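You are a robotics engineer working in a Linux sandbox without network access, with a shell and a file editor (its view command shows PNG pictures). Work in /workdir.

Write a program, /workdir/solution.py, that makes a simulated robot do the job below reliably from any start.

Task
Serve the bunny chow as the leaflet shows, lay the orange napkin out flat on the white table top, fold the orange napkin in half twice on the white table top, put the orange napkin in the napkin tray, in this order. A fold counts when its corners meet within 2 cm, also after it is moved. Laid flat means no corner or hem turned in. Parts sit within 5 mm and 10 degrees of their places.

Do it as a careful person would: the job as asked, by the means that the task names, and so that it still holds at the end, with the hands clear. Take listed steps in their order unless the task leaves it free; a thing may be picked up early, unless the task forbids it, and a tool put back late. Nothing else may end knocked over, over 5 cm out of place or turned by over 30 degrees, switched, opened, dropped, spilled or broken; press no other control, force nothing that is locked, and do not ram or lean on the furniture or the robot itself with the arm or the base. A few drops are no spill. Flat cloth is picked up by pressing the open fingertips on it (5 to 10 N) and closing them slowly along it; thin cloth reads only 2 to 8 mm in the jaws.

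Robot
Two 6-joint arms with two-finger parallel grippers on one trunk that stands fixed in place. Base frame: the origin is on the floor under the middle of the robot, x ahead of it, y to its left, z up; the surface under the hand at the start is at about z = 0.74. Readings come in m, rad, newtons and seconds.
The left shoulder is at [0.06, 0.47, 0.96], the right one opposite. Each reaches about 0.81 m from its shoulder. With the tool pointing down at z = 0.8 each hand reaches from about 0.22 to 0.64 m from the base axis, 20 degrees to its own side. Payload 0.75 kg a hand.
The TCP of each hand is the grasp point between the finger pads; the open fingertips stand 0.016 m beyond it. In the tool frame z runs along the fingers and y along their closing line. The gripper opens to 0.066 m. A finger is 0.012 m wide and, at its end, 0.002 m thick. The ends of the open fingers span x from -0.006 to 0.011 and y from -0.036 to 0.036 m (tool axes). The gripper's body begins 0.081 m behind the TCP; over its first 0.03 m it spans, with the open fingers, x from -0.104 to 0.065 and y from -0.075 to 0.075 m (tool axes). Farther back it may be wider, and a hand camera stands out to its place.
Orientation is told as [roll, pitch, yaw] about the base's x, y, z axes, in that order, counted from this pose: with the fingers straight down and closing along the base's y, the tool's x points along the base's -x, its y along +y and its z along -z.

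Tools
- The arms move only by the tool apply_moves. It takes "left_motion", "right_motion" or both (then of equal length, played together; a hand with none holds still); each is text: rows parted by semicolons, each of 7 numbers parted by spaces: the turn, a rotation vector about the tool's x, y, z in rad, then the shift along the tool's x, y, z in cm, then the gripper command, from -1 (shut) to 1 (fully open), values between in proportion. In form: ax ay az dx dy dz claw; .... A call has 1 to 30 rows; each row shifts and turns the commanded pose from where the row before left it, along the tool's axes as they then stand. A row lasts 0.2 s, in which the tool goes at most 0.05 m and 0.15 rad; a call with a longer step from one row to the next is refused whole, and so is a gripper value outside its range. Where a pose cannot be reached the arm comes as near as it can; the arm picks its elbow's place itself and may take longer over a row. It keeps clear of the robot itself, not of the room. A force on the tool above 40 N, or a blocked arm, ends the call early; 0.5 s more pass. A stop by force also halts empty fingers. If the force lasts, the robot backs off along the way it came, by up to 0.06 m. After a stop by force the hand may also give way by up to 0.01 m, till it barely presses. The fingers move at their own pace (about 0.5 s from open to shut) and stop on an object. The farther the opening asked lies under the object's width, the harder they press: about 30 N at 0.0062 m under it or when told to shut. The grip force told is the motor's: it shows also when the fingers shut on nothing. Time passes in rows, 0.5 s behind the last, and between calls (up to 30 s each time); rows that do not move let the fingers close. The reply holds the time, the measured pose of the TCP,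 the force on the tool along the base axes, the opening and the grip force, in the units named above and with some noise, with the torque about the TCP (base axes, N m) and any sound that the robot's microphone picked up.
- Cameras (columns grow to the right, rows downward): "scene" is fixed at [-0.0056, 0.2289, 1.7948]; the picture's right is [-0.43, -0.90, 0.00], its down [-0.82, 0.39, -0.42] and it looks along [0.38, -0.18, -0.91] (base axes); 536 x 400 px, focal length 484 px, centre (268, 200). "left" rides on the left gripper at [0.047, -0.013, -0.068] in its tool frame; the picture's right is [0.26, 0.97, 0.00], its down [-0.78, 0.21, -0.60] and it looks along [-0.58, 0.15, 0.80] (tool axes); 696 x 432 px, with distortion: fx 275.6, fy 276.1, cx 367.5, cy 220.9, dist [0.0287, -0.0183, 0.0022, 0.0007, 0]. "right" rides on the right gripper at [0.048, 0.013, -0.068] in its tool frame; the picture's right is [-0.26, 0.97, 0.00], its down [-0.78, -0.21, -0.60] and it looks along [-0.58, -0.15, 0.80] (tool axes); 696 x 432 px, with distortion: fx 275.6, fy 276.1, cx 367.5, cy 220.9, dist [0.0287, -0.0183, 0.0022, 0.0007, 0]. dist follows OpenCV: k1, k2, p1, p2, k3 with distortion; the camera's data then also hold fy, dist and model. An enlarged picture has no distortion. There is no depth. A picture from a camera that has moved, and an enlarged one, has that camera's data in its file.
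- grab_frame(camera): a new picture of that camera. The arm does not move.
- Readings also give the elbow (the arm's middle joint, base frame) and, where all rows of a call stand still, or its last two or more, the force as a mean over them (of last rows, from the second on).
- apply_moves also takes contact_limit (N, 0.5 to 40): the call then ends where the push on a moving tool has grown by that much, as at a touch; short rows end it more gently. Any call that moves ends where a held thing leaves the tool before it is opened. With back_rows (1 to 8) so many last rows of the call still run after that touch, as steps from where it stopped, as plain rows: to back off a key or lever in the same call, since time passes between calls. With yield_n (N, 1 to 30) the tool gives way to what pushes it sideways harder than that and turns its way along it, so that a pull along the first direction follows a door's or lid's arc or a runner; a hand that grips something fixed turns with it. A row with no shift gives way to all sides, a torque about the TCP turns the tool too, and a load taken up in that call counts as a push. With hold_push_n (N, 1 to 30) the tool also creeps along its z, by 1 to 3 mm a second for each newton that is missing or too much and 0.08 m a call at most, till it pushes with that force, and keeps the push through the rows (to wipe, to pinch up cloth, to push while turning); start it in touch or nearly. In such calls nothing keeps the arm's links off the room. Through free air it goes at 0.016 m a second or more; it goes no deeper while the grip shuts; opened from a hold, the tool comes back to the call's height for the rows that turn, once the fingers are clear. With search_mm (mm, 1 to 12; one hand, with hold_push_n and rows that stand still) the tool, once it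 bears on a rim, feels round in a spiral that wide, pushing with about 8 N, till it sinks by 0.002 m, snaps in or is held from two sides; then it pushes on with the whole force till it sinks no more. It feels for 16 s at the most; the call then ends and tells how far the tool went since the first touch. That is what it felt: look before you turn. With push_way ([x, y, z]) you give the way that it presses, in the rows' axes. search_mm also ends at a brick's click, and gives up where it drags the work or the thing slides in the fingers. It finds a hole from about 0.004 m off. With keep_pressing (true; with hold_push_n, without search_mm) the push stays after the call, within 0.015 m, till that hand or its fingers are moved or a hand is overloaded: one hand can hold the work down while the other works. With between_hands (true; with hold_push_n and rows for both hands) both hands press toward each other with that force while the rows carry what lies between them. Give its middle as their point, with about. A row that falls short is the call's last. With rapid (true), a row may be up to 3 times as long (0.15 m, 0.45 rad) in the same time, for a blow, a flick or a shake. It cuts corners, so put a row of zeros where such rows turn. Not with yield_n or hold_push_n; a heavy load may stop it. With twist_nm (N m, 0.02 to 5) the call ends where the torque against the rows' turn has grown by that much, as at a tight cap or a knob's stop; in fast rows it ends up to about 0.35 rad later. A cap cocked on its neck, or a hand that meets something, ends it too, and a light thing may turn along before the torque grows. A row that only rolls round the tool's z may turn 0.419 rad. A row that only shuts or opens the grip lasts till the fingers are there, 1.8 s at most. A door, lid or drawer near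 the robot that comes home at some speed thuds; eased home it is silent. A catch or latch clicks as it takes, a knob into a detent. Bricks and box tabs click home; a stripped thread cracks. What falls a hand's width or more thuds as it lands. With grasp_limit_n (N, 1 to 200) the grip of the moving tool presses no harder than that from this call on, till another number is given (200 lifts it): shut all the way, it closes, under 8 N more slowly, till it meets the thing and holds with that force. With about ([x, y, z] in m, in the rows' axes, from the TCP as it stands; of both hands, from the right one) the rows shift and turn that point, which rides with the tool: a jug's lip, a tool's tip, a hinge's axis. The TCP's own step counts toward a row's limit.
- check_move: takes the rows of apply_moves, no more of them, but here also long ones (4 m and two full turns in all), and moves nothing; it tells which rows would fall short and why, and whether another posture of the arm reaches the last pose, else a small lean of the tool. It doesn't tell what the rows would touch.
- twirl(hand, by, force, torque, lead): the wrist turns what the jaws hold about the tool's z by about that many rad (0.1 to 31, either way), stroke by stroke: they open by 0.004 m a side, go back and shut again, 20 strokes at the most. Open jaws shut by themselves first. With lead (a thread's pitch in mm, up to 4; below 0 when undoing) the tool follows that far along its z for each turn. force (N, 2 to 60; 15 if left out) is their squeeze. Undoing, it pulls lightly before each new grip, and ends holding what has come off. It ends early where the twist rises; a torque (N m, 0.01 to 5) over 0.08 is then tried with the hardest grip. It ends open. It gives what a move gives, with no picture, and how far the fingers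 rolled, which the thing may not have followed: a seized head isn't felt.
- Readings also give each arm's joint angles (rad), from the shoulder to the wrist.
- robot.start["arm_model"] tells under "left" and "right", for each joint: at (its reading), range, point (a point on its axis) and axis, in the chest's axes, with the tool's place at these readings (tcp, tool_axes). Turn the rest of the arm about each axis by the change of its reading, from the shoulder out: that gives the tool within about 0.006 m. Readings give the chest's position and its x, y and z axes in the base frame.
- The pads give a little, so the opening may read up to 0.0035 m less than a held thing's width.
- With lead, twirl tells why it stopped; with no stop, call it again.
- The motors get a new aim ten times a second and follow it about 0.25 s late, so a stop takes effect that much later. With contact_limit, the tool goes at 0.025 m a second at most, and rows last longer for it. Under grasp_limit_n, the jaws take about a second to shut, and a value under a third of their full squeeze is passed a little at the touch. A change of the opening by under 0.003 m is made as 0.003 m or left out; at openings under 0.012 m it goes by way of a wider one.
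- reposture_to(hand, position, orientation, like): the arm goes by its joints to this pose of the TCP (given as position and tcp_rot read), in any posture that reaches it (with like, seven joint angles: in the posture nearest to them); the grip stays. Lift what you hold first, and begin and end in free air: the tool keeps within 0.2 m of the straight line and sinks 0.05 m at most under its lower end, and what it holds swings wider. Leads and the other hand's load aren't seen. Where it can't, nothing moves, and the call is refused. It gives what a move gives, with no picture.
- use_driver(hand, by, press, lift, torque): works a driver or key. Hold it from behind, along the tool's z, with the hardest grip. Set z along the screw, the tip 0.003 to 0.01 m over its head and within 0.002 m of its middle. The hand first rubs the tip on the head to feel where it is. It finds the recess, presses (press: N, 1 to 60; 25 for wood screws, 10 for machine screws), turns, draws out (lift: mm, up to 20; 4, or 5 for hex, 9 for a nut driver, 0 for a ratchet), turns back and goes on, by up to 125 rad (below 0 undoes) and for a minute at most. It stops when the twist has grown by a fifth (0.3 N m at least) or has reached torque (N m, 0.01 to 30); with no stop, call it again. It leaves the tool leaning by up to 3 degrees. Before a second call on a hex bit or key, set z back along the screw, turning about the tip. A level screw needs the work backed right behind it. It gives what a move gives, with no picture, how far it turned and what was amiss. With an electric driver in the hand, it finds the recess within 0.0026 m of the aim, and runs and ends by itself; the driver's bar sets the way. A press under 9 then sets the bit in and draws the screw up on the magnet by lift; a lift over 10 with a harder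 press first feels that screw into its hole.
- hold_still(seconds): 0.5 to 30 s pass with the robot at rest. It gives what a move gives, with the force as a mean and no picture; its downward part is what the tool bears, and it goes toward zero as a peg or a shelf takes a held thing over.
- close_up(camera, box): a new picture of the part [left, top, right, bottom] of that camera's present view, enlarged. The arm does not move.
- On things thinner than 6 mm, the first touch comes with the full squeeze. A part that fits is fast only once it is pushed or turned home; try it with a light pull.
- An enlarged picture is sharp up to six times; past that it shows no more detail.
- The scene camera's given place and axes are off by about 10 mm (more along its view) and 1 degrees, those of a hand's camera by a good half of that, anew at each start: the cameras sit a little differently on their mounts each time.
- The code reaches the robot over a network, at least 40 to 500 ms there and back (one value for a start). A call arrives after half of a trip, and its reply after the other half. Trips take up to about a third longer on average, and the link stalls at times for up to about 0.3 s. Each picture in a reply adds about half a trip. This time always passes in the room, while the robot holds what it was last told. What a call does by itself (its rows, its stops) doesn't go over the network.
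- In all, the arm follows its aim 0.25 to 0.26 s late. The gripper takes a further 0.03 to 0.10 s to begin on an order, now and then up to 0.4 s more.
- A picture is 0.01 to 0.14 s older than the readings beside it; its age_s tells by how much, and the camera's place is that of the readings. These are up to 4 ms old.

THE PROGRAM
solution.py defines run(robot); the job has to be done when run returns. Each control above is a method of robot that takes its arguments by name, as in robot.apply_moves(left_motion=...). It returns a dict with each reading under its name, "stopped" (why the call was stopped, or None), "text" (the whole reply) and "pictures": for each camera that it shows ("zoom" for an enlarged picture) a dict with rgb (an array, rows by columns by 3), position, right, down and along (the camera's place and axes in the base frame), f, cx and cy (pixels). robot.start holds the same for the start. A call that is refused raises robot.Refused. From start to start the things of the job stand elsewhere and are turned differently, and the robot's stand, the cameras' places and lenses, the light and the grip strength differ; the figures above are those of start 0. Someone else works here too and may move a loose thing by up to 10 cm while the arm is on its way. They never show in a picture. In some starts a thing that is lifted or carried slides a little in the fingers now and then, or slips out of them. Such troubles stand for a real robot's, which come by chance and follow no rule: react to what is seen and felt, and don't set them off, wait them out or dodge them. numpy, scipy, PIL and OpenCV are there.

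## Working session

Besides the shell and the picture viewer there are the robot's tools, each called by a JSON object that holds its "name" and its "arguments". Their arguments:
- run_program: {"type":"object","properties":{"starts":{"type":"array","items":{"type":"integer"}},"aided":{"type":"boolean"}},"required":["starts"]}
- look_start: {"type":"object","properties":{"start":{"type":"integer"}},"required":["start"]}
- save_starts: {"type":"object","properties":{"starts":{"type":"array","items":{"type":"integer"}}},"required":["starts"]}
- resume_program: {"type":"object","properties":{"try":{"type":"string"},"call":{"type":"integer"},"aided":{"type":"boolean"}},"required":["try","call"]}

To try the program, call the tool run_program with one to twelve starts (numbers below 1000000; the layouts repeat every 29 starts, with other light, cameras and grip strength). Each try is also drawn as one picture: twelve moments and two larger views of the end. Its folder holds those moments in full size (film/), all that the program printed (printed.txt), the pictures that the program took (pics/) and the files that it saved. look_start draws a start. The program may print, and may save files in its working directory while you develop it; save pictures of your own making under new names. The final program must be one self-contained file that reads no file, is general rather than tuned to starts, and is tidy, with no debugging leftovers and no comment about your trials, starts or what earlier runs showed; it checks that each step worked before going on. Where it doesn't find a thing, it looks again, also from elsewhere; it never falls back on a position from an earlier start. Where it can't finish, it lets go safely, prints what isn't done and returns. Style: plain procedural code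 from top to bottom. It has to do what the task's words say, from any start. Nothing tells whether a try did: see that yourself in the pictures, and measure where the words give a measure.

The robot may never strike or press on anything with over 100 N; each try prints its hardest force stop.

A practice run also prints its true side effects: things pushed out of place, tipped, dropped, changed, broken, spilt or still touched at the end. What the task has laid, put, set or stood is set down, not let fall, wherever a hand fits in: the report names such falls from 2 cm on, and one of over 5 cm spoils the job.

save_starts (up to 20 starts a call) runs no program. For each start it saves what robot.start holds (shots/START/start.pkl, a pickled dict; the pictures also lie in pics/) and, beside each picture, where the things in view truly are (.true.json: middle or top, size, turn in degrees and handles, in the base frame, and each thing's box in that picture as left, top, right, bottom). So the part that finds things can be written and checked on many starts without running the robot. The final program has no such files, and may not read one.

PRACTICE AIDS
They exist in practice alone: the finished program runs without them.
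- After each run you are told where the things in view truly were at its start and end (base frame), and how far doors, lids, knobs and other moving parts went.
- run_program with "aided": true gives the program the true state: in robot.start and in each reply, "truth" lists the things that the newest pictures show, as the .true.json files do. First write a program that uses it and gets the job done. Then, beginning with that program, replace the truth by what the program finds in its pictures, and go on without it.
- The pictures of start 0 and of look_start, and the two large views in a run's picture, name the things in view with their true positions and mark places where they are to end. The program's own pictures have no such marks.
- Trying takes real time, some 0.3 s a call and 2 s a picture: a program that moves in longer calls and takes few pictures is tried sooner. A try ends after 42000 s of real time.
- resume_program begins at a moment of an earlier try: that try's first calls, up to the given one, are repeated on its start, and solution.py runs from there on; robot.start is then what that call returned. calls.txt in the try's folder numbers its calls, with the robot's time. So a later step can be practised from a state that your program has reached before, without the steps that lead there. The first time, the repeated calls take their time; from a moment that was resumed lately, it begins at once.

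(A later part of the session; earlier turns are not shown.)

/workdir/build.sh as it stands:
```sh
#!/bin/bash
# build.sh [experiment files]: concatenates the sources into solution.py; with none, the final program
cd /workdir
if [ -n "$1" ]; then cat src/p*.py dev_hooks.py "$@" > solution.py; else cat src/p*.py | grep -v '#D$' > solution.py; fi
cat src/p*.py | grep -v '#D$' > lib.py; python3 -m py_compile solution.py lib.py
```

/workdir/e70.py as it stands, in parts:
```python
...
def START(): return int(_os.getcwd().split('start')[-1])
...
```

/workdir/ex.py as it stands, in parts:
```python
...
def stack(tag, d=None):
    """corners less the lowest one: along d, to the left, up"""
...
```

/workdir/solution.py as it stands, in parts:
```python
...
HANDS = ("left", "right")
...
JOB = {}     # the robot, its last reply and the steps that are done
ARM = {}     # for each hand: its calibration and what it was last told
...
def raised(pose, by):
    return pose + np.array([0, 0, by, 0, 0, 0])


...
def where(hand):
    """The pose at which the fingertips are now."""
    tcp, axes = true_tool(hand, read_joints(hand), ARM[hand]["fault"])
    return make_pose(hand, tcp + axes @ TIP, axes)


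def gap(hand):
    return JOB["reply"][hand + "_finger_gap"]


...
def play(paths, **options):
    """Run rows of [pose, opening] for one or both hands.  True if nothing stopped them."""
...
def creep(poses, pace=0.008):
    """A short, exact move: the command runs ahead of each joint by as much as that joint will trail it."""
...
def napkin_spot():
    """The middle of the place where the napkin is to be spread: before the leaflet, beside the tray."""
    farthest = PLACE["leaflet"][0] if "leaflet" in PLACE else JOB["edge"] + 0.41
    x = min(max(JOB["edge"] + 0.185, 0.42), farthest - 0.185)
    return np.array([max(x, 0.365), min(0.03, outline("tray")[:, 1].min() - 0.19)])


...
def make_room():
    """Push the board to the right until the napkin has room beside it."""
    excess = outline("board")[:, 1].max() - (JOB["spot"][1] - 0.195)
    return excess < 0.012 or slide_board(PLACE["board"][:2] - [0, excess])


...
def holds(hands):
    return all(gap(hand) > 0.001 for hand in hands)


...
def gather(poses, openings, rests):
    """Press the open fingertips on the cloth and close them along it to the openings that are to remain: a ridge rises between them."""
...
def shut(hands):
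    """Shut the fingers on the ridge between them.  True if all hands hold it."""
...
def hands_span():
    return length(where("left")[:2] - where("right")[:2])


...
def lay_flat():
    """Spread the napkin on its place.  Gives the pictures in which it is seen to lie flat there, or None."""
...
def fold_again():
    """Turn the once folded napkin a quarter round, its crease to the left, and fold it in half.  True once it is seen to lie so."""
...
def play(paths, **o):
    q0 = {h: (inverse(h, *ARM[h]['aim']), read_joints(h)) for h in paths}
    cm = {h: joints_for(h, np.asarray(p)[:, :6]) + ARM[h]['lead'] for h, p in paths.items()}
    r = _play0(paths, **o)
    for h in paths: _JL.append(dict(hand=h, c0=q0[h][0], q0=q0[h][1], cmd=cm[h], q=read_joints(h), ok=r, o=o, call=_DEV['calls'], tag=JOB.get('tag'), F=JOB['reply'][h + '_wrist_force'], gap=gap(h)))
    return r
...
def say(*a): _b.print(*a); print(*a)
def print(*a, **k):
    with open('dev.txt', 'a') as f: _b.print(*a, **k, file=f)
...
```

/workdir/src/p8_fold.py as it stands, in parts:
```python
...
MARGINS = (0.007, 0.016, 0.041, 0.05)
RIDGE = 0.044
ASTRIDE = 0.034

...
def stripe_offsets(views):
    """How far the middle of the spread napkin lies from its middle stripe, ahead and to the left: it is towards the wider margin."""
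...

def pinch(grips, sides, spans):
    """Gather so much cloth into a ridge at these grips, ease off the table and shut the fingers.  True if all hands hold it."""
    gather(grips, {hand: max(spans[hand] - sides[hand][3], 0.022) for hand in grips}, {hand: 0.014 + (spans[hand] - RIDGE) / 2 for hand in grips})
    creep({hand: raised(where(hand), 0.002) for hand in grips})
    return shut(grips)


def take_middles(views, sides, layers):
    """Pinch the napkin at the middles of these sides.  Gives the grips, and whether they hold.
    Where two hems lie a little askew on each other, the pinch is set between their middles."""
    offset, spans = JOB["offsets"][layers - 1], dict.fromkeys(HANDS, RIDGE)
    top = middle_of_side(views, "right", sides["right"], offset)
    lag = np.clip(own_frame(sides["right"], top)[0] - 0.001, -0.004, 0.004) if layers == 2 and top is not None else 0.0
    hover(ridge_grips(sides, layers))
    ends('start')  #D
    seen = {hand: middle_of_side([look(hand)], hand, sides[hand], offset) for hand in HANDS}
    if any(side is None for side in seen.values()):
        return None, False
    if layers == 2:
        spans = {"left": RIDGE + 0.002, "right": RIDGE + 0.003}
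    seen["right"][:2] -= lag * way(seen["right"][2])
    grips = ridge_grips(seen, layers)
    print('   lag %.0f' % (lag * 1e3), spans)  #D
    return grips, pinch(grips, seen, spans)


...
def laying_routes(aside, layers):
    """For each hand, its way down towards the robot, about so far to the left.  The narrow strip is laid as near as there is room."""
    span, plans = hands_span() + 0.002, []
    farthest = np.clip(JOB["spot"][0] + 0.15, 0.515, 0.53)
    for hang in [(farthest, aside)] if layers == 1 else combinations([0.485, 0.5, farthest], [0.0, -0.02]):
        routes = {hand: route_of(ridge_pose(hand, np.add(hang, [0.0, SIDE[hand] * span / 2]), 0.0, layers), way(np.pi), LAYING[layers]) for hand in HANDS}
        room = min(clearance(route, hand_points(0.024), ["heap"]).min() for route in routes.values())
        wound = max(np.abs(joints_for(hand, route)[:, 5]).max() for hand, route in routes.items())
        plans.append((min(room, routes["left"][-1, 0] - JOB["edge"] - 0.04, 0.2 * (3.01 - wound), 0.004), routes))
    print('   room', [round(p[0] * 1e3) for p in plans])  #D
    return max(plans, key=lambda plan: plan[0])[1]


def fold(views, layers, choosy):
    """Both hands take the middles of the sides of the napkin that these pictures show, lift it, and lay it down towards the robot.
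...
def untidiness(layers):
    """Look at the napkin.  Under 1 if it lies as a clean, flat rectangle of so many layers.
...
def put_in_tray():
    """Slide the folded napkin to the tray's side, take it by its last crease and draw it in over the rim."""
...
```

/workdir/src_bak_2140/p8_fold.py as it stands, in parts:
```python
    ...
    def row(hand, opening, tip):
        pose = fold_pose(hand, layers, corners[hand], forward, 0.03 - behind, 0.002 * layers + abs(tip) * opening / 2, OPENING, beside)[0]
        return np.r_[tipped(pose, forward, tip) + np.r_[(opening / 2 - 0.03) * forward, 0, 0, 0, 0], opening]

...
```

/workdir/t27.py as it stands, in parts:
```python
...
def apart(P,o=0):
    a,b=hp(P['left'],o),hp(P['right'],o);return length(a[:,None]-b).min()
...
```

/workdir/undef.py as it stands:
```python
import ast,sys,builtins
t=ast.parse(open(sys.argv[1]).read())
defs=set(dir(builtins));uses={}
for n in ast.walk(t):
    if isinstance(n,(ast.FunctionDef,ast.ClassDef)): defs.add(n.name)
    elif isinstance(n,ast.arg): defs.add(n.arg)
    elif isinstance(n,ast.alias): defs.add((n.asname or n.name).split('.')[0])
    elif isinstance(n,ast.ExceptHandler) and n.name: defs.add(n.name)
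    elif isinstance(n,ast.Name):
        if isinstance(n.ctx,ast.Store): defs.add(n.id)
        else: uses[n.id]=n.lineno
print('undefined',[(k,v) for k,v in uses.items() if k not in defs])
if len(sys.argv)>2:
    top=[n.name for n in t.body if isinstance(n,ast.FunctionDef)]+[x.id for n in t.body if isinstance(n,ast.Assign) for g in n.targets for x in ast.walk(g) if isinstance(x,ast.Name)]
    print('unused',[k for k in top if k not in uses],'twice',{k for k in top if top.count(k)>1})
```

```bash
cd /workdir && for f in runs/194_start*/dev.txt; do echo "== $f" | sed 's/runs.194_start//;s/.dev.txt//'; grep -E '^T |^CHECK 4' $f | sed -E 's/^T +//; s/[0-9]>[0-9]: //g; s/\| z.*max (2|3)[0-9][0-9]$//; s/, /,/g' | awk '/^[0-9] V/{printf "\n%s",$0;next}{printf " |%s",$0}END{print ""}' | sed '/^$/d;s/pinch //g;s/seen //g;s/ true/;/g;s/regrip/RG/g'; done
```

```text
== 100
0 V0 -3,-1,-4 -299,-4,3 -295,0,1  |lr [46,47] U36 L35 U37 L36 U40 L37 [45,96] |up [45,96] -1 4 2 -1; -3 -7 -5 0  |RG r 0.012 |up [45,30] -1 -5 -5 -3; -9 -9 -12 -1 OK
1 V1 -2,-1,-4 -291,0,3 -287,2,2  |lr [50,48] U32 L34 U33 L34 U44 L45 [36,30] |up [36,30] -6 -2 -4 -11; -7 -17 -8 -16  |RG lr 0.006 |up [18,15] -7 1 -9 -8; -13 -17 -13 -16  |RG lr 0.02 |up [27,30] -12 -4 -14 -11; -18 -18 -18 -17 
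2 V2 -2,1,-4 -293,0,0 -293,0,1  |lr [41,47] U32 L29 U32 L29 U51 L35 [27,30] |up [27,30] 3 0 -8 3; -25 4 -12 4  |RG lr 0.006 |up [30,27] 4 -5 -12 1; -32 1 -19 2  |RG lr 0.0 |up [42,24] 6 -6 -9 -5; -30 -4 -17 -4  |first [42,24] -15,-7,0 -15,-10,8 -11,-9,8 | z 1 top 25 max 19 |off -16,-6,0 -13,-9,9 -8,-6,7 | z 1 top 18 max 19 |CHECK 4; 19 top 18 excess [3. 5.] unfilled 0.056 hump 9
== 101
0 V1 -1,1,-4 -298,-3,-4 -294,-3,-3  |lr [50,50] U36 L37 U36 L37 U36 L36 [18,30] |up [18,29] 0 -1 8 -3; 5 -10 3 -4  |RG l 0.012 |up [17,29] -2 -2 5 -3; 3 -10 3 -5  |RG l 0.02 |up [29,29] -16 -17 -6 -15; -9 -22 -6 -15 
1 V2 -12,13,-7 -301,8,-7 -289,6,-5  |lr [47,46] U33 L29 U33 L29 U41 L35 [18,21] |up [18,20] 4 0 5 1; 2 -17 -1 -1  |RG lr 0.012 |up [20,20] 3 -6 -13 -1; -17 -21 -16 -3  |RG lr 0.02 |up [25,26] -16 -18 -22 -11; -35 -45 -19 -12 
2 V3 16,-3,-5 -265,0,-6 -238,-2,-4  |lr [47,47] U19 L22 U19 L23 U22 L26 [25,65] |up [25,29] 12 -2 -9 -2; -28 -28 -12 -4  |RG lr 0.006 |up [20,26] 13 1 -14 -5; -34 -33 -18 -8  |RG l 0.02 |up [27,26] 3 -9 -16 -14; -34 -40 -19 -16  |first [26,29] -33,-22,-3 -32,-18,0 -37,-39,-1 | z 4 top 34 max 53 |off -36,-26,-5 -36,-23,-2 -40,-41,-3 | z 6 top 20 max 57 |CHECK 4; 57 top 20 excess [ 9. 22.] unfilled 0.148 hump 13
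== 109
0 V1 0,-2,-3 -294,-3,-3 -288,0,-2  |lr [50,50] U30 L32 U29 L31 U29 L31 [21,34] |up [21,25] 2 -1 1 0; -3 3 -2 7 OK
1 V2 -11,1,-2 -284,-3,-2 -289,-3,-1  |lr [43,47] U37 L36 U36 L35 U41 L35 [25,86] |up [25,86] 0 -8 -12 1; -22 8 -30 7  |RG r 0.012 |up [25,84] -2 -11 -18 -1; -28 3 -33 6  |RG r 0.02 |up [25,23] -13 -15 -24 -9; -34 -17 -37 -2 
2 V3 -5,2,-3 -294,-14,-3 -272,-2,-3  |lr [45,37] U20 L22 U19 L21 U26 L26 [17,29] |l [46] U26 L26 U26 L26 U27 L28 [71,29] |up [65,29] -16 3 -7 -2; -4 -17 -6 1  |RG lr 0.006 |up [21,19] -18 3 -8 0; -6 -11 -7 5  |RG r 0.02 |up [21,25] -23 -6 -11 -7; -9 -18 -9 -2 
3 V0 0,0,-3 -296,-5,-3 -289,-3,-2  |lr [47,45] U26 L29 U26 L28 U35 L36 [29,44] |up [29,44] 2 0 -3 0; -7 3 -4 6 OK |RG lr 0.006 |up [0,44] 1 -3 -1 -1; -4 4 -3 6  |RG l 0.02 |up [0,44] 1 -3 -1 -2; -5 3 -5 5 
== 110
0 V2 -4,3,0 -297,-1,0 -294,1,1  |lr [47,47] U35 L27 U34 L27 U36 L30 [21,18] |up [21,18] -9 7 2 4; -4 2 -3 6  |RG r 0.012 |up [21,24] -11 1 -2 2; -8 1 -5 5  |RG lr 0.0 |up [18,18] -12 1 -1 -1; -7 -3 -5 1 
1 V3 -1,3,-1 -283,-1,-1 -290,-2,1  |lr [45,45] U28 L25 U28 L24 U35 L25 [24,24] |up [24,24] 4 -1 3 4; -5 8 -2 5 OK |RG lr 0.006 |up [21,15] 4 -3 2 4; -6 7 -4 4  |RG r 0.02 |up [21,30] 0 -11 -5 -5; -14 -3 -10 -4 
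2 V0 3,0,-1 -282,-1,-1 -284,-1,0  |lr [45,39] U26 L21 U25 L19 U31 L23 [24,21] |r [41] U31 L22 U31 L22 U34 L27 [24,21] |r [43] U25 L17 U25 L17 U30 L22 [24,18] |up [24,18] 3 2 8 5; -4 9 6 8  |RG r 0.012 |up [24,21] -1 -8 1 -2; -12 2 -2 2  |RG r 0.02 |up [24,36] 2 -17 -6 -17; -26 -16 -8 -15 
3 V1 15,-13,0 -278,-7,0 -279,-8,1  |lr [50,40] U23 L24 U23 L23 U30 L31 [42,93] |r [41] U25 L25 U25 L25 U29 L30 [42,90] |r [44] U26 L29 U25 L28 U29 L32 [42,90] |up [42,90] 7 0 -4 4; -24 7 -9 5  |RG r 0.012 |up [42,27] 7 -8 -4 -2; -23 2 -8 1  |RG lr 0.0 |up [24,24] 8 -7 -2 -5; -21 -1 -6 -3  |first [24,24] -28,-14,-1 -26,-10,0 -20,-6,2 | z 2 top 25 max 32 |off -25,-13,-2 -24,-11,0 -18,-6,1 | z 3 top 23 max 28 |CHECK 4; 28 top 23 excess [7. 7.] unfilled 0.074 hump 11
== 115
0 V3 3,1,-1 -290,-3,-3 -287,-1,-3  |lr [47,47] U32 L33 U32 L33 U31 L31 [25,29] |up [25,29] -3 -1 4 -2; -1 -8 3 -5 OK
1 V0 -20,10,-2 -287,3,-2 -284,8,-2  |lr [47,45] U35 L37 U36 L38 U45 L36 [21,20] |r [47] U35 L34 U35 L33 U36 L34 [21,103] |r [49] U33 L31 U32 L31 U46 L44 [21,29] |up [21,29] 4 -5 5 -7; 2 -19 -14 -18 OK
2 V1 -16,6,-2 -283,5,-2 -283,4,-1  |lr [50,46] U27 L27 U28 L27 U30 L25 [37,22] |up [37,22] 4 0 2 3; 0 -3 -15 4  |RG r 0.012 |up [37,21] 2 -8 -6 -4; -9 -9 -21 -4  |RG r 0.02 |up [37,26] 7 -15 -17 -8; -23 -13 -28 -8 
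3 V2 -24,6,-1 -289,1,-1 -288,1,0  |lr [45,45] U37 L34 U36 L33 U47 L32 [27,35] |up [27,35] 5 -9 -12 1; -17 1 -25 2  |RG lr 0.006 |up [27,25] -3 -15 -20 -3; -25 -5 -32 -4  |RG lr 0.0 |up [27,23] -5 -16 -16 -8; -20 -9 -27 -9  |first [27,30] -22,-23,-5 -18,-16,-5 -13,-14,-4 | z 6 top 34 max 32 |off -22,-25,-4 -17,-14,-4 -13,-13,-3 | z 5 top 19 max 34 |CHECK 4; 34 top 19 excess [ 3. 11.] unfilled 0.083 hump 12
== 118
0 V2 0,-2,-1 -295,2,1 -290,2,1  |lr [47,47] U34 L28 U34 L29 U34 L29 [18,16] |up [18,16] 3 12 1 13; 4 2 4 14  |RG lr 0.012 |up [18,18] 8 5 -1 5; -8 -8 3 6  |RG lr 0.02 |up [25,25] -7 -12 -14 -9; -26 -27 -10 -9 
1 V3 -11,-25,0 -262,-12,2 -288,-16,0  |lr [47,47] U33 L18 U32 L18 U35 L18 [46,94] |up [25,94] 4 -5 -9 -1; -9 1 -14 -12  |RG r 0.012 |up [25,21] 3 -5 -17 1; -21 1 -19 -12  |RG r 0.02 |up [25,23] 4 -7 -23 2; -27 3 -22 -10 
2 V0 -18,-22,0 -266,-7,0 -280,-7,1  |lr [43,39] U18 L14 U17 L13 U21 L16 [16,35] |l [45] U20 L16 U20 L16 U21 L16 [16,35] |l [47] U19 L17 U19 L17 U20 L18 [35,35] |up [30,35] -12 1 1 -2; 2 -3 -13 -16  |RG lr 0.006 |up [25,21] -16 -4 -2 -8; 0 -9 -14 -22  |RG r 0.02 |up [25,23] -21 -8 -15 -17; -13 -21 -16 -32 
3 V1 -15,-25,0 -265,-9,1 -285,-14,1  |lr [50,48] U26 L13 U26 L13 U43 L13 [28,23] |up [28,23] 17 4 -7 -2; -18 -3 -5 -17  |RG lr 0.006 |up [16,16] 22 8 -9 3; -31 1 -10 -14  |RG lr 0.02 |up [23,21] 28 2 -13 -10; -25 -12 -11 -24  |first [28,21] 34,-150,-2 -20,-101,0 -6,-17,-1 | z 3 top 37 max 154 |off 34,-165,-3 -22,-110,-1 -7,-18,-2 | z 4 top 24 max 168 |CHECK 4; 168 top 24 excess [21. 69.] unfilled 0.241 hump 16
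== 119
0 V3 -2,4,-5 -297,-2,-5 -291,5,-2  |lr [46,46] U29 L3 U29 L3 U35 L9 [24,20] |up [24,20] 4 2 11 1; 0 -2 13 16  |RG r 0.012 |up [24,20] 2 -4 6 -6; -7 -6 7 13  |RG r 0.02 |up [24,20] 1 -10 7 -5; -12 -23 8 2 
1 V0 11,-26,-2 -283,-19,-2 -290,-14,1  |lr [47,45] U19 L18 U19 L18 U26 L20 [36,20] |up [36,20] 4 1 9 -1; -1 0 12 -2  |RG r 0.012 |up [36,20] -1 -4 3 -3; -7 -2 6 -5  |RG r 0.02 |up [36,32] -6 -11 -1 -9; -13 -8 0 -10 
2 V1 8,-25,-2 -287,-17,-2 -292,-15,2  |lr [50,50] U35 L33 U34 L34 U45 L35 [88,24] |l [52] U45 L35 U45 L35 U44 L34 [88,24] |l [54] U44 L34 U45 L34 U44 L34 [84,24] |up [84,24] 4 -11 -1 0; -14 1 1 -2  |RG l 0.012 |up [88,24] -1 -11 -6 -6; -21 -5 -4 -8  |RG l 0.02 |up [80,24] -9 -21 -12 -13; -26 -11 -11 -14 
3 V2 5,-30,-2 -275,-20,-2 -284,-20,2  |lr [47,45] U27 L23 U26 L22 U46 L19 [28,20] |r [46] U37 L17 U37 L17 U43 L19 [28,32] |up [28,32] -2 -10 -2 -1; -22 2 -1 -1  |RG lr 0.006 |up [24,28] 6 -14 -7 -5; -30 -2 -8 -4  |RG lr 0.0 |up [24,24] 5 -14 -4 -7; -27 -4 -5 -7  |first [28,24] -14,-32,-2 -14,-18,-2 -12,-10,3 | z 3 top 26 max 35 |off -13,-30,-4 -13,-24,-3 -8,-13,1 | z 5 top 21 max 33 |CHECK 4; 33 top 21 excess [ 0. 12.] unfilled 0.063 hump 14
== 120
0 V0 -1,-3,-3 -291,-1,-3 -289,-2,-2  |lr [47,47] U35 L34 U35 L33 U53 L51 [19,31] |l [48] U52 L49 U52 L49 U52 L49 [25,31] |up [25,31] -2 -3 3 -9; 0 -15 -1 -11  |RG lr 0.006 |up [19,19] -1 0 -6 -4; -8 -10 -9 -8  |RG lr 0.02 |up [22,25] -7 -17 -18 -13; -22 -16 -14 -11 
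1 V1 11,-8,-2 -287,1,-2 -282,1,-1  |lr [44,40] U17 L7 U16 L7 U22 L10 [25,22] |r [41] U15 L10 U14 L10 U21 L9 [25,19] |r [43] U24 L29 U24 L29 U25 L32 [25,34] |up [25,34] 2 -5 -2 0; -5 -1 1 3 OK |RG lr 0.006 |up [25,28] 2 -4 -7 -2; -10 -5 -5 -1 OK
2 V2 3,-1,-3 -287,0,-3 -287,-2,-2  |lr [43,43] U26 L26 U25 L25 U51 L30 [25,28] |up [25,28] 10 3 -1 1; -26 1 -2 0  |RG lr 0.006 |up [25,31] 11 -4 -8 -1; -37 -1 -12 -3  |RG lr 0.0 |up [22,22] 10 -4 -5 -5; -33 -4 -8 -5 
3 V3 10,-13,-3 -287,-3,-3 -289,-5,-3  |lr [47,43] U34 L25 U32 L25 U62 L28 [53,28] |up [53,28] 5 6 10 -2; -18 -10 13 -2  |RG lr 0.006 |up [0,28] 7 2 11 -5; -16 -11 15 -4  |RG l 0.02 |up [22,28] 4 1 8 -7; -20 -15 11 -7 
4 V0 28,-24,-3 -249,-10,-3 -257,-15,-3  |lr [45,35] U8 L6 U5 L3 U11 L10 [43,19] |r [37] U4 L8 U3 L7 U8 L10 [43,25] |up [43,22] 3 7 -10 20; -44 27 -13 21  |RG r 0.012 |up [43,0] 4 6 -12 19; -48 28 -16 22  |RG r 0.02 |up [43,19] 3 6 -12 16; -47 25 -16 19  |first [43,19] -24,-118,0 -53,-91,0 -73,-86,0 | z 1 top 34 max 120 |off -38,-114,0 -90,-80,0 -78,-73,0 | z 1 top 28 max 121 |CHECK 4; 121 top 28 excess [34. 48.] unfilled 0.269 hump 13
== 89
== 92
0 V0 7,-1,1 -285,7,-1 -284,10,2  |lr [47,47] U28 L30 U28 L30 U32 L32 [17,25] |up [17,25] 4 2 -2 -2; -4 -6 0 -2  |RG l 0.012 |up [24,25] -6 -8 -7 -13; -10 -16 -6 -11  |RG lr 0.0 |up [20,20] -3 -11 -9 -9; -11 -10 -7 -6 
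1 V1 4,5,-1 -275,6,-2 -276,5,2  |lr [50,48] U23 L9 U24 L8 U44 L16 [41,22] |up [41,21] 12 4 -5 -1; -25 -7 -1 -2  |RG r 0.012 |up [41,24] 8 -3 -6 -6; -27 -12 -2 -5  |RG lr 0.0 |up [22,18] 9 -6 -2 -10; -22 -15 2 -10 
2 V2 20,-13,0 -275,-1,-1 -274,-1,3  |lr [47,41] U17 L13 U18 L13 U23 L15 [36,17] |r [42] U27 L21 U27 L21 U29 L22 [36,16] |r [44] U36 L36 U36 L36 U44 L43 [36,26] |up [36,26] 4 -2 9 -12; -8 -26 14 -28  |RG lr 0.006 |up [25,24] -7 -14 0 -20; -16 -28 6 -30  |RG lr 0.0 |up [26,21] -5 -17 2 -22; -13 -30 8 -32 
3 V3 20,-18,0 -266,-2,-1 -267,-4,3  |lr [47,43] U25 L22 U25 L23 U37 L27 [47,19] |r [45] U40 L35 U36 L31 U40 L30 [47,29] |up [48,28] 40 1 -13 7; -60 12 -21 10  |RG lr 0.006 |up [17,0] 40 -3 -9 5; -57 12 -18 10  |RG lr 0.02 |up [17,85] 40 -3 -12 3; -58 17 -22 14 
4 V0 17,-22,1 -277,-8,0 -279,-10,4  |lr [47,45] U24 L23 U22 L20 U41 L23 [30,23] |up [30,22] 3 1 8 0; -16 -2 13 0  |RG r 0.012 |up [30,17] 3 -2 7 -3; -19 -5 12 -3  |RG r 0.02 |up [30,24] -5 -13 -2 -11; -25 -13 2 -10  |first [30,23] -39,-25,-3 -36,-14,-1 -18,-10,2 | z 4 top 39 max 46 |off -37,-24,-3 -35,-14,-1 -14,-7,2 | z 4 top 25 max 45 |CHECK 4; 45 top 25 excess [ 9. 10.] unfilled 0.091 hump 12
== 98
0 V2 0,-3,-2 -293,-6,2 -290,-6,5  |lr [47,47] U37 L37 U37 L37 U54 L48 [19,23] |l [48] U57 L52 U57 L52 U58 L52 [34,23] |up [34,23] 3 -6 -13 -3; -18 -12 -16 -4  |RG lr 0.006 |up [19,15] 3 -7 -8 -8; -14 -15 -12 -8  |RG lr 0.02 |up [27,27] -9 -24 -24 -21; -33 -34 -30 -27 
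1 V3 3,-1,-2 -288,-5,3 -284,-6,6  |lr [47,45] U28 L29 U26 L27 U28 L28 [23,49] |up [23,49] 0 -4 1 -2; -5 -4 -2 0 OK |RG lr 0.006 |up [0,49] -7 -3 0 -3; -3 -4 -1 0  |RG l 0.02 |up [27,49] -12 -15 -12 -19; -17 -22 -15 -18 
2 V0 -6,5,-3 -289,1,3 -287,-1,5  |lr [43,45] U31 L15 U31 L15 U59 L20 [23,19] |up [23,19] 9 1 2 13; -18 0 3 16  |RG r 0.012 |up [23,23] 12 -6 -2 6; -23 -5 -2 10  |RG lr 0.0 |up [23,15] 10 -6 2 4; -17 -10 4 6  |first [23,15] 20,-76,-1 -50,-62,3 -11,-7,0 | z 2 top 29 max 80 |off 21,-81,0 -52,-72,3 -5,-3,5 | z 1 top 29 max 89 |CHECK 4; 89 top 29 excess [27. 33.] unfilled 0.228 hump 17
== 99
0 V3 1,1,-1 -294,1,-1 -288,1,3  |lr [47,47] U36 L34 U36 L34 U48 L38 [24,22] |r [48] U40 L37 U38 L36 U42 L41 [24,92] |r [51] U39 L40 U39 L40 U42 L41 [24,92] |up [24,92] 1 0 2 -5; -1 -18 -2 -8  |RG r 0.012 |up [24,28] 2 -9 -7 -6; -10 -19 -12 -9  |RG lr 0.0 |up [22,24] 0 -5 -4 -12; -8 -25 -6 -15 
1 V0 -5,6,-1 -289,2,-1 -280,3,3  |lr [47,45] U24 L23 U23 L23 U26 L25 [50,60] |up [50,22] 3 0 4 -3; 3 -20 0 -5  |RG r 0.012 |up [50,20] 2 -3 -1 -2; -2 -19 -5 -4  |RG r 0.02 |up [50,32] -4 -9 -7 -3; -8 -19 -11 -4 
2 V1 -8,6,-1 -290,6,-1 -279,5,3  |lr [50,48] U25 L22 U25 L22 U25 L22 [46,24] |up [46,24] 1 -2 1 -1; 0 -11 -2 -2 OK |RG lr 0.006 |up [16,24] 2 -5 1 0; 0 -9 -1 0  |RG l 0.02 |up [40,24] -5 -8 -4 -7; -4 -16 -6 -7  |first [28,24] -21,-9,0 -21,-9,1 -13,-11,7 | z 1 top 30 max 23 |off -15,-5,0 -14,-4,1 -6,-5,7 | z 1 top 14 max 16 |CHECK 4; 16 top 14 excess [0. 2.] unfilled 0.048 hump 9
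```

```bash
cd /workdir && grep -hE "VAR|pinched|LIFTED|air|soft|low \[" runs/183_start83/dev.txt runs/18[456]_start83/dev.txt | cut -c1-170; ls runs/183_start83/*.png | tr '\n' ' ' | sed 's/runs.183_start83.//g'; cat mg.py
```

```text
  VAR ef h [np.float64(2.6), np.float64(2.6)] [-8, -4]  fast 2.3/33 2.7/33
   pinched U 32 L 32 shift 1/-0 y -3,-2 top 19
LIFTED 2 seen [[119, 119], [123, 117]] true [117 116 115 120] [-16 -20 -18 -19] h [43, 42] [0.0023, 0.0027] True
  air 2.3/33 2.7/33  shut 2.3/34 2.7/33
  VAR es h [np.float64(2.7), np.float64(2.9)] [-8, -5]  11.5: 11.2/0 10.6/0  8.0: 8.6/0 8.2/0  4.5: 5.9/2 4.4/0
   pinched U 24 L 25 shift -0/0 y -3,-0 top 20
LIFTED 2 seen [[120, 117], [121, 119]] true [113 120 111 122] [-17 -14 -21 -13] h [45, 46] [0.0059, 0.0042] True
  air 5.9/2 4.2/0  shut 2.5/23 2.5/33
  VAR s h [np.float64(2.1), np.float64(2.5)] [6, 7]  11.5: 14.1/1 11.6/2  8.0: 11.4/0 8.2/4   [574] stop: row 1 (right hand): the held thing left the tool; the comma []
   pinched U 30 L 30 shift -1/-2 y -1,-1 top 21
LIFTED 2 seen [[120, 121], [119, 119]] true [112 120 111 121] [-20 -22 -22 -22] h [44, 47] [0.0036, 0.0042] True
  air 3.6/0 4.2/0  shut 1.7/33 2.5/33
  VAR f h [np.float64(2.3), np.float64(2.6)] [7, 7]  fast 4.7/3 6.7/3
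   pinched U 39 L 35 shift 0/-1 y -4,-3 top 19
LIFTED 2 seen [[119, 118], [121, 114]] true [113 102 112 116] [-18 -30 -21 -25] h [46, 46] [0.0025, 0.0025] True
  air 2.5/33 2.5/33  shut 2.5/33 2.5/33
  VAR esm h [np.float64(2.6), np.float64(2.8)] [-3, -5]  11.5: 9.5/0 10.4/1  8.0: 8.0/0 7.0/0  4.5: 4.7/1 4.0/1  1: 2.3/33 2.5/33
   pinched U 38 L 31 shift -6/-3 y -4,-12 top 22
LIFTED 2 seen [[121, 119], [120, 117]] true [112 105 111 121] [-25 -28 -27 -22] h [42, 45] [0.0023, 0.0025] True
  air 2.3/33 2.5/33  shut 2.3/34 2.5/33
  VAR sm h [np.float64(2.2), np.float64(2.8)] [5, 6]  11.5: 11.2/2 11.2/2  8.0: 7.4/4 7.8/4   [747] stop: row 1 (right hand): the held thing left the tool; the comma []
   pinched U 60 L 36 shift 11/-3 y -15,-11 top 23
LIFTED 2 seen [[123, 116], [113, 111]] true [ 86 100 109 110] [-35 -36 -26 -33] h [51, 47] [0.0025, 0.0025] False
  air 2.5/33 2.5/33  shut 2.5/34 2.5/33
  soft 3.6/1 2.7/33
   pinched U 34 L 30 shift -3/-4 y 2,-6 top 19
LIFTED 2 seen [[122, 123], [121, 122]] true [114 119 113 124] [-22 -27 -24 -27] h [52, 45] [0.0034, 0.0036] True
   low [18, 19] [0.0034, 0.0036] 1>2: -21,-20,-3 0>2: -18,-3,-3 3>2: -19,-15,4 | z 4 top 34 max 29
   low [19, 21] [0.0, 0.0027] 1>2: -12,-5,-1 0>2: -10,5,0 3>2: -11,-7,7 | z 2 top 35 max 15
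   touch [ 0 -2  2] 6N 44 [0 3 2] 8N 45 loose [15, 15]  soft 4.9/0 4.7/0
   pinched U 29 L 28 shift -1/-1 y 1,-4 top 20
LIFTED 2 seen [[126, 120], [124, 124]] true [117 124 116 127] [-20 -21 -22 -20] h [45, 44] [0.0049, 0.0047] True
   low [8, 9] [0.0049, 0.0047] 1>2: 0,1,0 0>2: -177,-15,0 3>2: -177,-12,6 | z 1 top 27 max 178
   low [9, 11] [0.0, 0.0] 1>2: 0,1,0 0>2: -177,-15,0 3>2: -177,-12,6 | z 1 top 27 max 178
   touch [ 1 -1  2] 7N 44 [3 2 2] 8N 45 loose [15, 16]  soft 4.6/1 3.6/2
   pinched U 31 L 30 shift 3/3 y -6,-1 top 19
LIFTED 2 seen [[121, 119], [122, 121]] true [115 120 114 123] [-22 -26 -24 -24] h [43, 48] [0.0046, 0.0036] True
   low [8, 12] [0.0047, 0.0042] 1>2: -14,-9,-2 0>2: -17,-9,-2 3>2: -12,-6,5 | z 3 top 23 max 20
   low [11, 13] [0.0025, 0.0027] 1>2: -10,-6,-1 0>2: -12,-6,0 3>2: -10,-7,7 | z 2 top 24 max 14
film.png x01_strip.png x02_ef.png x03_ef_shut.png x04_strip.png x05_es.png x06_es_shut.png x07_strip.png x08_s.png x09_s_shut.png x10_strip.png x11_strip.png x12_f.png x13_f_shut.png x14_strip.png x15_strip.png x16_esm.png x17_esm_shut.png x18_strip.png x19_sm.png x20_sm_shut.png # mg.py RUN H glob [index] [crop]: one picture for each start
import sys,glob,cv2,numpy as np
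H=int(sys.argv[2]);ims=[]
for r in sorted(glob.glob('runs/%s_start*'%sys.argv[1]),key=lambda r:int(r.split('start')[1])):
    fs=sorted(glob.glob(r+'/'+sys.argv[3]+'.png'))
    if len(sys.argv)>4 and sys.argv[4]!='all': fs=eval('fs[%s]'%sys.argv[4])
    for f in fs:
        i=cv2.imread(f)
        if len(sys.argv)>5: a,b,c,d=map(int,sys.argv[5].split(','));i=i[b:d,a:c]
        i=cv2.resize(i,(int(H*i.shape[1]/i.shape[0]),H),interpolation=cv2.INTER_AREA);cv2.putText(i,r.split('start')[1]+':'+f.split('/')[-1][1:-4],(2,14),0,.5,(0,160,0),2);ims.append(i)
L=[[]]
for i in ims:
    if sum(k.shape[1] for k in L[-1])+i.shape[1]>2000: L.append([])
    L[-1].append(i)
L=[np.hstack(l) for l in L];W=max(r.shape[1] for r in L)
cv2.imwrite('v/a.png',np.vstack([np.pad(r,((0,0),(0,W-r.shape[1]),(0,0))) for r in L]))
```

```bash
cd /workdir && python3 - <<'E'
p='src/p8_fold.py';s=open(p).read()
a=s.index('def pinch(');b=s.index('def take_middles')
s=s[:a]+'''def nip(hands):
    """Close the fingers on a ridge of two layers only until they just hold it: a hard squeeze drives the layers apart.  True if all hold it."""
    for opening in NIP - 0.0001 * np.arange(8):
        loose = [hand for hand in hands if gap(hand) > NIP + 0.0006]
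        if not loose:
            break
        for width in (0.0085, opening):
            play({hand: [np.r_[raised(ARM[hand]["goal"], 0.0001 * step), width] for step in (1, 0, 1, 0)] for hand in loose})
        print(' nip', ['%.1f/%.0f' % (gap(h) * 1e3, JOB['reply'][h + '_grasp_force']) for h in hands], end='')  #D
    print()  #D
    return holds(hands)


def pinch(grips, sides, layers):
    """Gather the cloth into a ridge at these grips, ease off the table and close the fingers.  True if all hands hold it."""
    span = RIDGE[layers]
    gather(grips, {hand: max(span - sides[hand][3], 0.022) for hand in grips}, dict.fromkeys(grips, span / 2 - 0.008))
    creep({hand: raised(where(hand), 0.002) for hand in grips})
    return shut(grips) if layers == 1 else nip(grips)


'''+s[b:]
s=s.replace('RIDGE = 0.044\n','RIDGE = {1: 0.044, 2: 0.048}\nNIP = 0.0035\n')
s=s.replace('''    offset, spans = JOB["offsets"][layers - 1], dict.fromkeys(HANDS, RIDGE)
''','''    offset = JOB["offsets"][layers - 1]
''').replace('''    if layers == 2:
        spans = {"left": RIDGE + 0.002, "right": RIDGE + 0.003}
''','').replace("(lag * 1e3), spans)","(lag * 1e3))").replace("pinch(grips, seen, spans)","pinch(grips, seen, layers)")
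s=s.replace("span, plans = hands_span() + 0.002, []","span, plans = hands_span() + (0.002 if layers == 1 else 0.001), []")
open(p,'w').write(s)
E
cat > e80.py <<'E'
_srv=serve
def serve(name):
    r=_srv(name)
    if not r: say('SERVE FAILED',name)
    return r or name=='spoon'
_ease=ease_down
def ease_down(routes):
    _ease(routes);stack('   laid %s'%[round(gap(h)*1e4) for h in HANDS])
def is_tidy(layers):
    untidiness(layers);return True
def do_napkin():
    global TIME_ALLOWED,NIP
    NIP=(.0035,.003)[START()%2]
    JOB['spot']=napkin_spot();make_room()
    TIME_ALLOWED=800.
    views=lay_flat()
    if views is None: return
    TIME_ALLOWED=900.
    JOB['offsets']=stripe_offsets(views)
    if not fold(views,1,False): return
    is_tidy(2)
    if fold_again() and JOB['reply']['time']<960: put_in_tray()
def clear_hands(): pass
E
cat > t80.sh <<'E'
for f in runs/$1_start*/dev.txt; do echo "== $f" | sed 's/runs.*_start//;s/.dev.txt//'; sed -n '/^CHECK 2/,$p' $f | grep -E '^CHECK|nip|pinched U|LIFTED 2|laid|^TRAY|stop:|^END' | sed -E 's/.*loose//; s/[0-9]>[0-9]: //g; s/\| z.*max/max/; s/, /,/g; s/ top [0-9]+//; s/LIFTED 2 //; s/\] \[[-0-9 ]*\] h \[[0-9,]*\]/]/; s/ rel .*//; s/shift.*//; s/pinched//; s/END.*\]/END/; s/stop: row.*\): (.{20}).*/\1/' | tr -d "'" | tr -s ' ' | awk '/nip/{printf "\n%s",$0;next}{printf " |%s",$0}END{print ""}'; done
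E
./build.sh ex.py e70.py e80.py && python3 undef.py solution.py; grep -n "RIDGE" solution.py
```

```text
undefined []
2059:RIDGE = {1: 0.044, 2: 0.048}
2172:    span = RIDGE[layers]
```

```bash
cd /workdir; ls; ls src; wc -l src/*.py solution.py; cat build.sh; cat e80.py; cat t80.sh
```

```text
D0.pkl
D15.pkl
D17.pkl
D8.pkl
__pycache__
bak1
build.sh
cal.py
cams4.pkl
costs.py
dev_hooks.py
dv.py
e1.py
e10.py
e11.py
e12.py
e13.py
e14.py
e15.py
e16.py
e17.py
e18.py
e19.py
e2.py
e20.py
e21.py
e22.py
e23.py
e24.py
e25.py
e26.py
e27.py
e28.py
e29.py
e3.py
e30.py
e31.py
e32.py
e33.py
e34.py
e35.py
e36.py
e37.py
e38.py
e39.py
e4.py
e40.py
e41.py
e42.py
e43.py
e44.py
e45.py
e46.py
e47.py
e48.py
e49.py
e5.py
e50.py
e51.py
e52.py
e53.py
e54.py
e55.py
e56.py
e57.py
e58.py
e59.py
e6.py
e60.py
e61.py
e62.py
e63.py
e64.py
e65.py
e66.py
e67.py
e68.py
e69.py
e7.py
e70.py
e71.py
e72.py
e73.py
e74.py
e75.py
e76.py
e77.py
e78.py
e79.py
e8.py
e80.py
e9.py
ex.py
ex_cloth.py
lay.py
lib.py
lv.py
m.sh
mg.py
mont.py
mt.py
off.py
pics
runs
shots
show.sh
sm.py
solution.py
src
src_bak_0100
src_bak_0300
src_bak_0310
src_bak_0600
src_bak_1100
src_bak_1850
src_bak_2140
src_bak_2200
src_bak_2230
src_bak_2320
src_old_1206
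start0
stops.py
stripes.py
t1.py
t10.py
t11.py
t12.py
t13.py
t14.py
t15.py
t16.py
t17.py
t18.py
t19.py
t2.py
t20.py
t21.py
t22.py
t23.py
t24.py
t25.py
t26.py
t27.py
t28.py
t3.py
t30.py
t31.py
t32.py
t33.py
t34.py
t4.py
t40.py
t41.py
t42.py
t43.py
t44.py
t45.py
t46.py
t47.py
t48.py
t49.py
t4b.py
t5.py
t56.py
t57.py
t58.py
t59.py
t6.py
t60.py
t61.py
t62.py
t63.py
t64.py
t65.py
t66.py
t67.py
t68.py
t69.py
t7.py
t70.py
t71.py
t72.py
t73.py
t74.py
t75.py
t76.py
t77.py
t78.py
t79.py
t8.py
t80.sh
t9.py
undef.py
v
xl.py
zip.py
p1_arms.py
p2_sight.py
p3_survey.py
p4_room.py
p5_serve.py
p6_board.py
p7_napkin.py
p8_fold.py
p9_run.py
   302 src/p1_arms.py
   449 src/p2_sight.py
   166 src/p3_survey.py
   127 src/p4_room.py
   543 src/p5_serve.py
    73 src/p6_board.py
   379 src/p7_napkin.py
   367 src/p8_fold.py
   110 src/p9_run.py
  2729 solution.py
  5245 total
#!/bin/bash
# build.sh [experiment files]: concatenates the sources into solution.py; with none, the final program
cd /workdir
if [ -n "$1" ]; then cat src/p*.py dev_hooks.py "$@" > solution.py; else cat src/p*.py | grep -v '#D$' > solution.py; fi
cat src/p*.py | grep -v '#D$' > lib.py; python3 -m py_compile solution.py lib.py
_srv=serve
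def serve(name):
    r=_srv(name)
    if not r: say('SERVE FAILED',name)
    return r or name=='spoon'
_ease=ease_down
def ease_down(routes):
    _ease(routes);stack('   laid %s'%[round(gap(h)*1e4) for h in HANDS])
def is_tidy(layers):
    untidiness(layers);return True
def do_napkin():
    global TIME_ALLOWED,NIP
    NIP=(.0035,.003)[START()%2]
    JOB['spot']=napkin_spot();make_room()
    TIME_ALLOWED=800.
    views=lay_flat()
    if views is None: return
    TIME_ALLOWED=900.
    JOB['offsets']=stripe_offsets(views)
    if not fold(views,1,False): return
    is_tidy(2)
    if fold_again() and JOB['reply']['time']<960: put_in_tray()
def clear_hands(): pass
for f in runs/$1_start*/dev.txt; do echo "== $f" | sed 's/runs.*_start//;s/.dev.txt//'; sed -n '/^CHECK 2/,$p' $f | grep -E '^CHECK|nip|pinched U|LIFTED 2|laid|^TRAY|stop:|^END' | sed -E 's/.*loose//; s/[0-9]>[0-9]: //g; s/\| z.*max/max/; s/, /,/g; s/ top [0-9]+//; s/LIFTED 2 //; s/\] \[[-0-9 ]*\] h \[[0-9,]*\]/]/; s/ rel .*//; s/shift.*//; s/pinched//; s/END.*\]/END/; s/stop: row.*\): (.{20}).*/\1/' | tr -d "'" | tr -s ' ' | awk '/nip/{printf "\n%s",$0;next}{printf " |%s",$0}END{print ""}'; done
```

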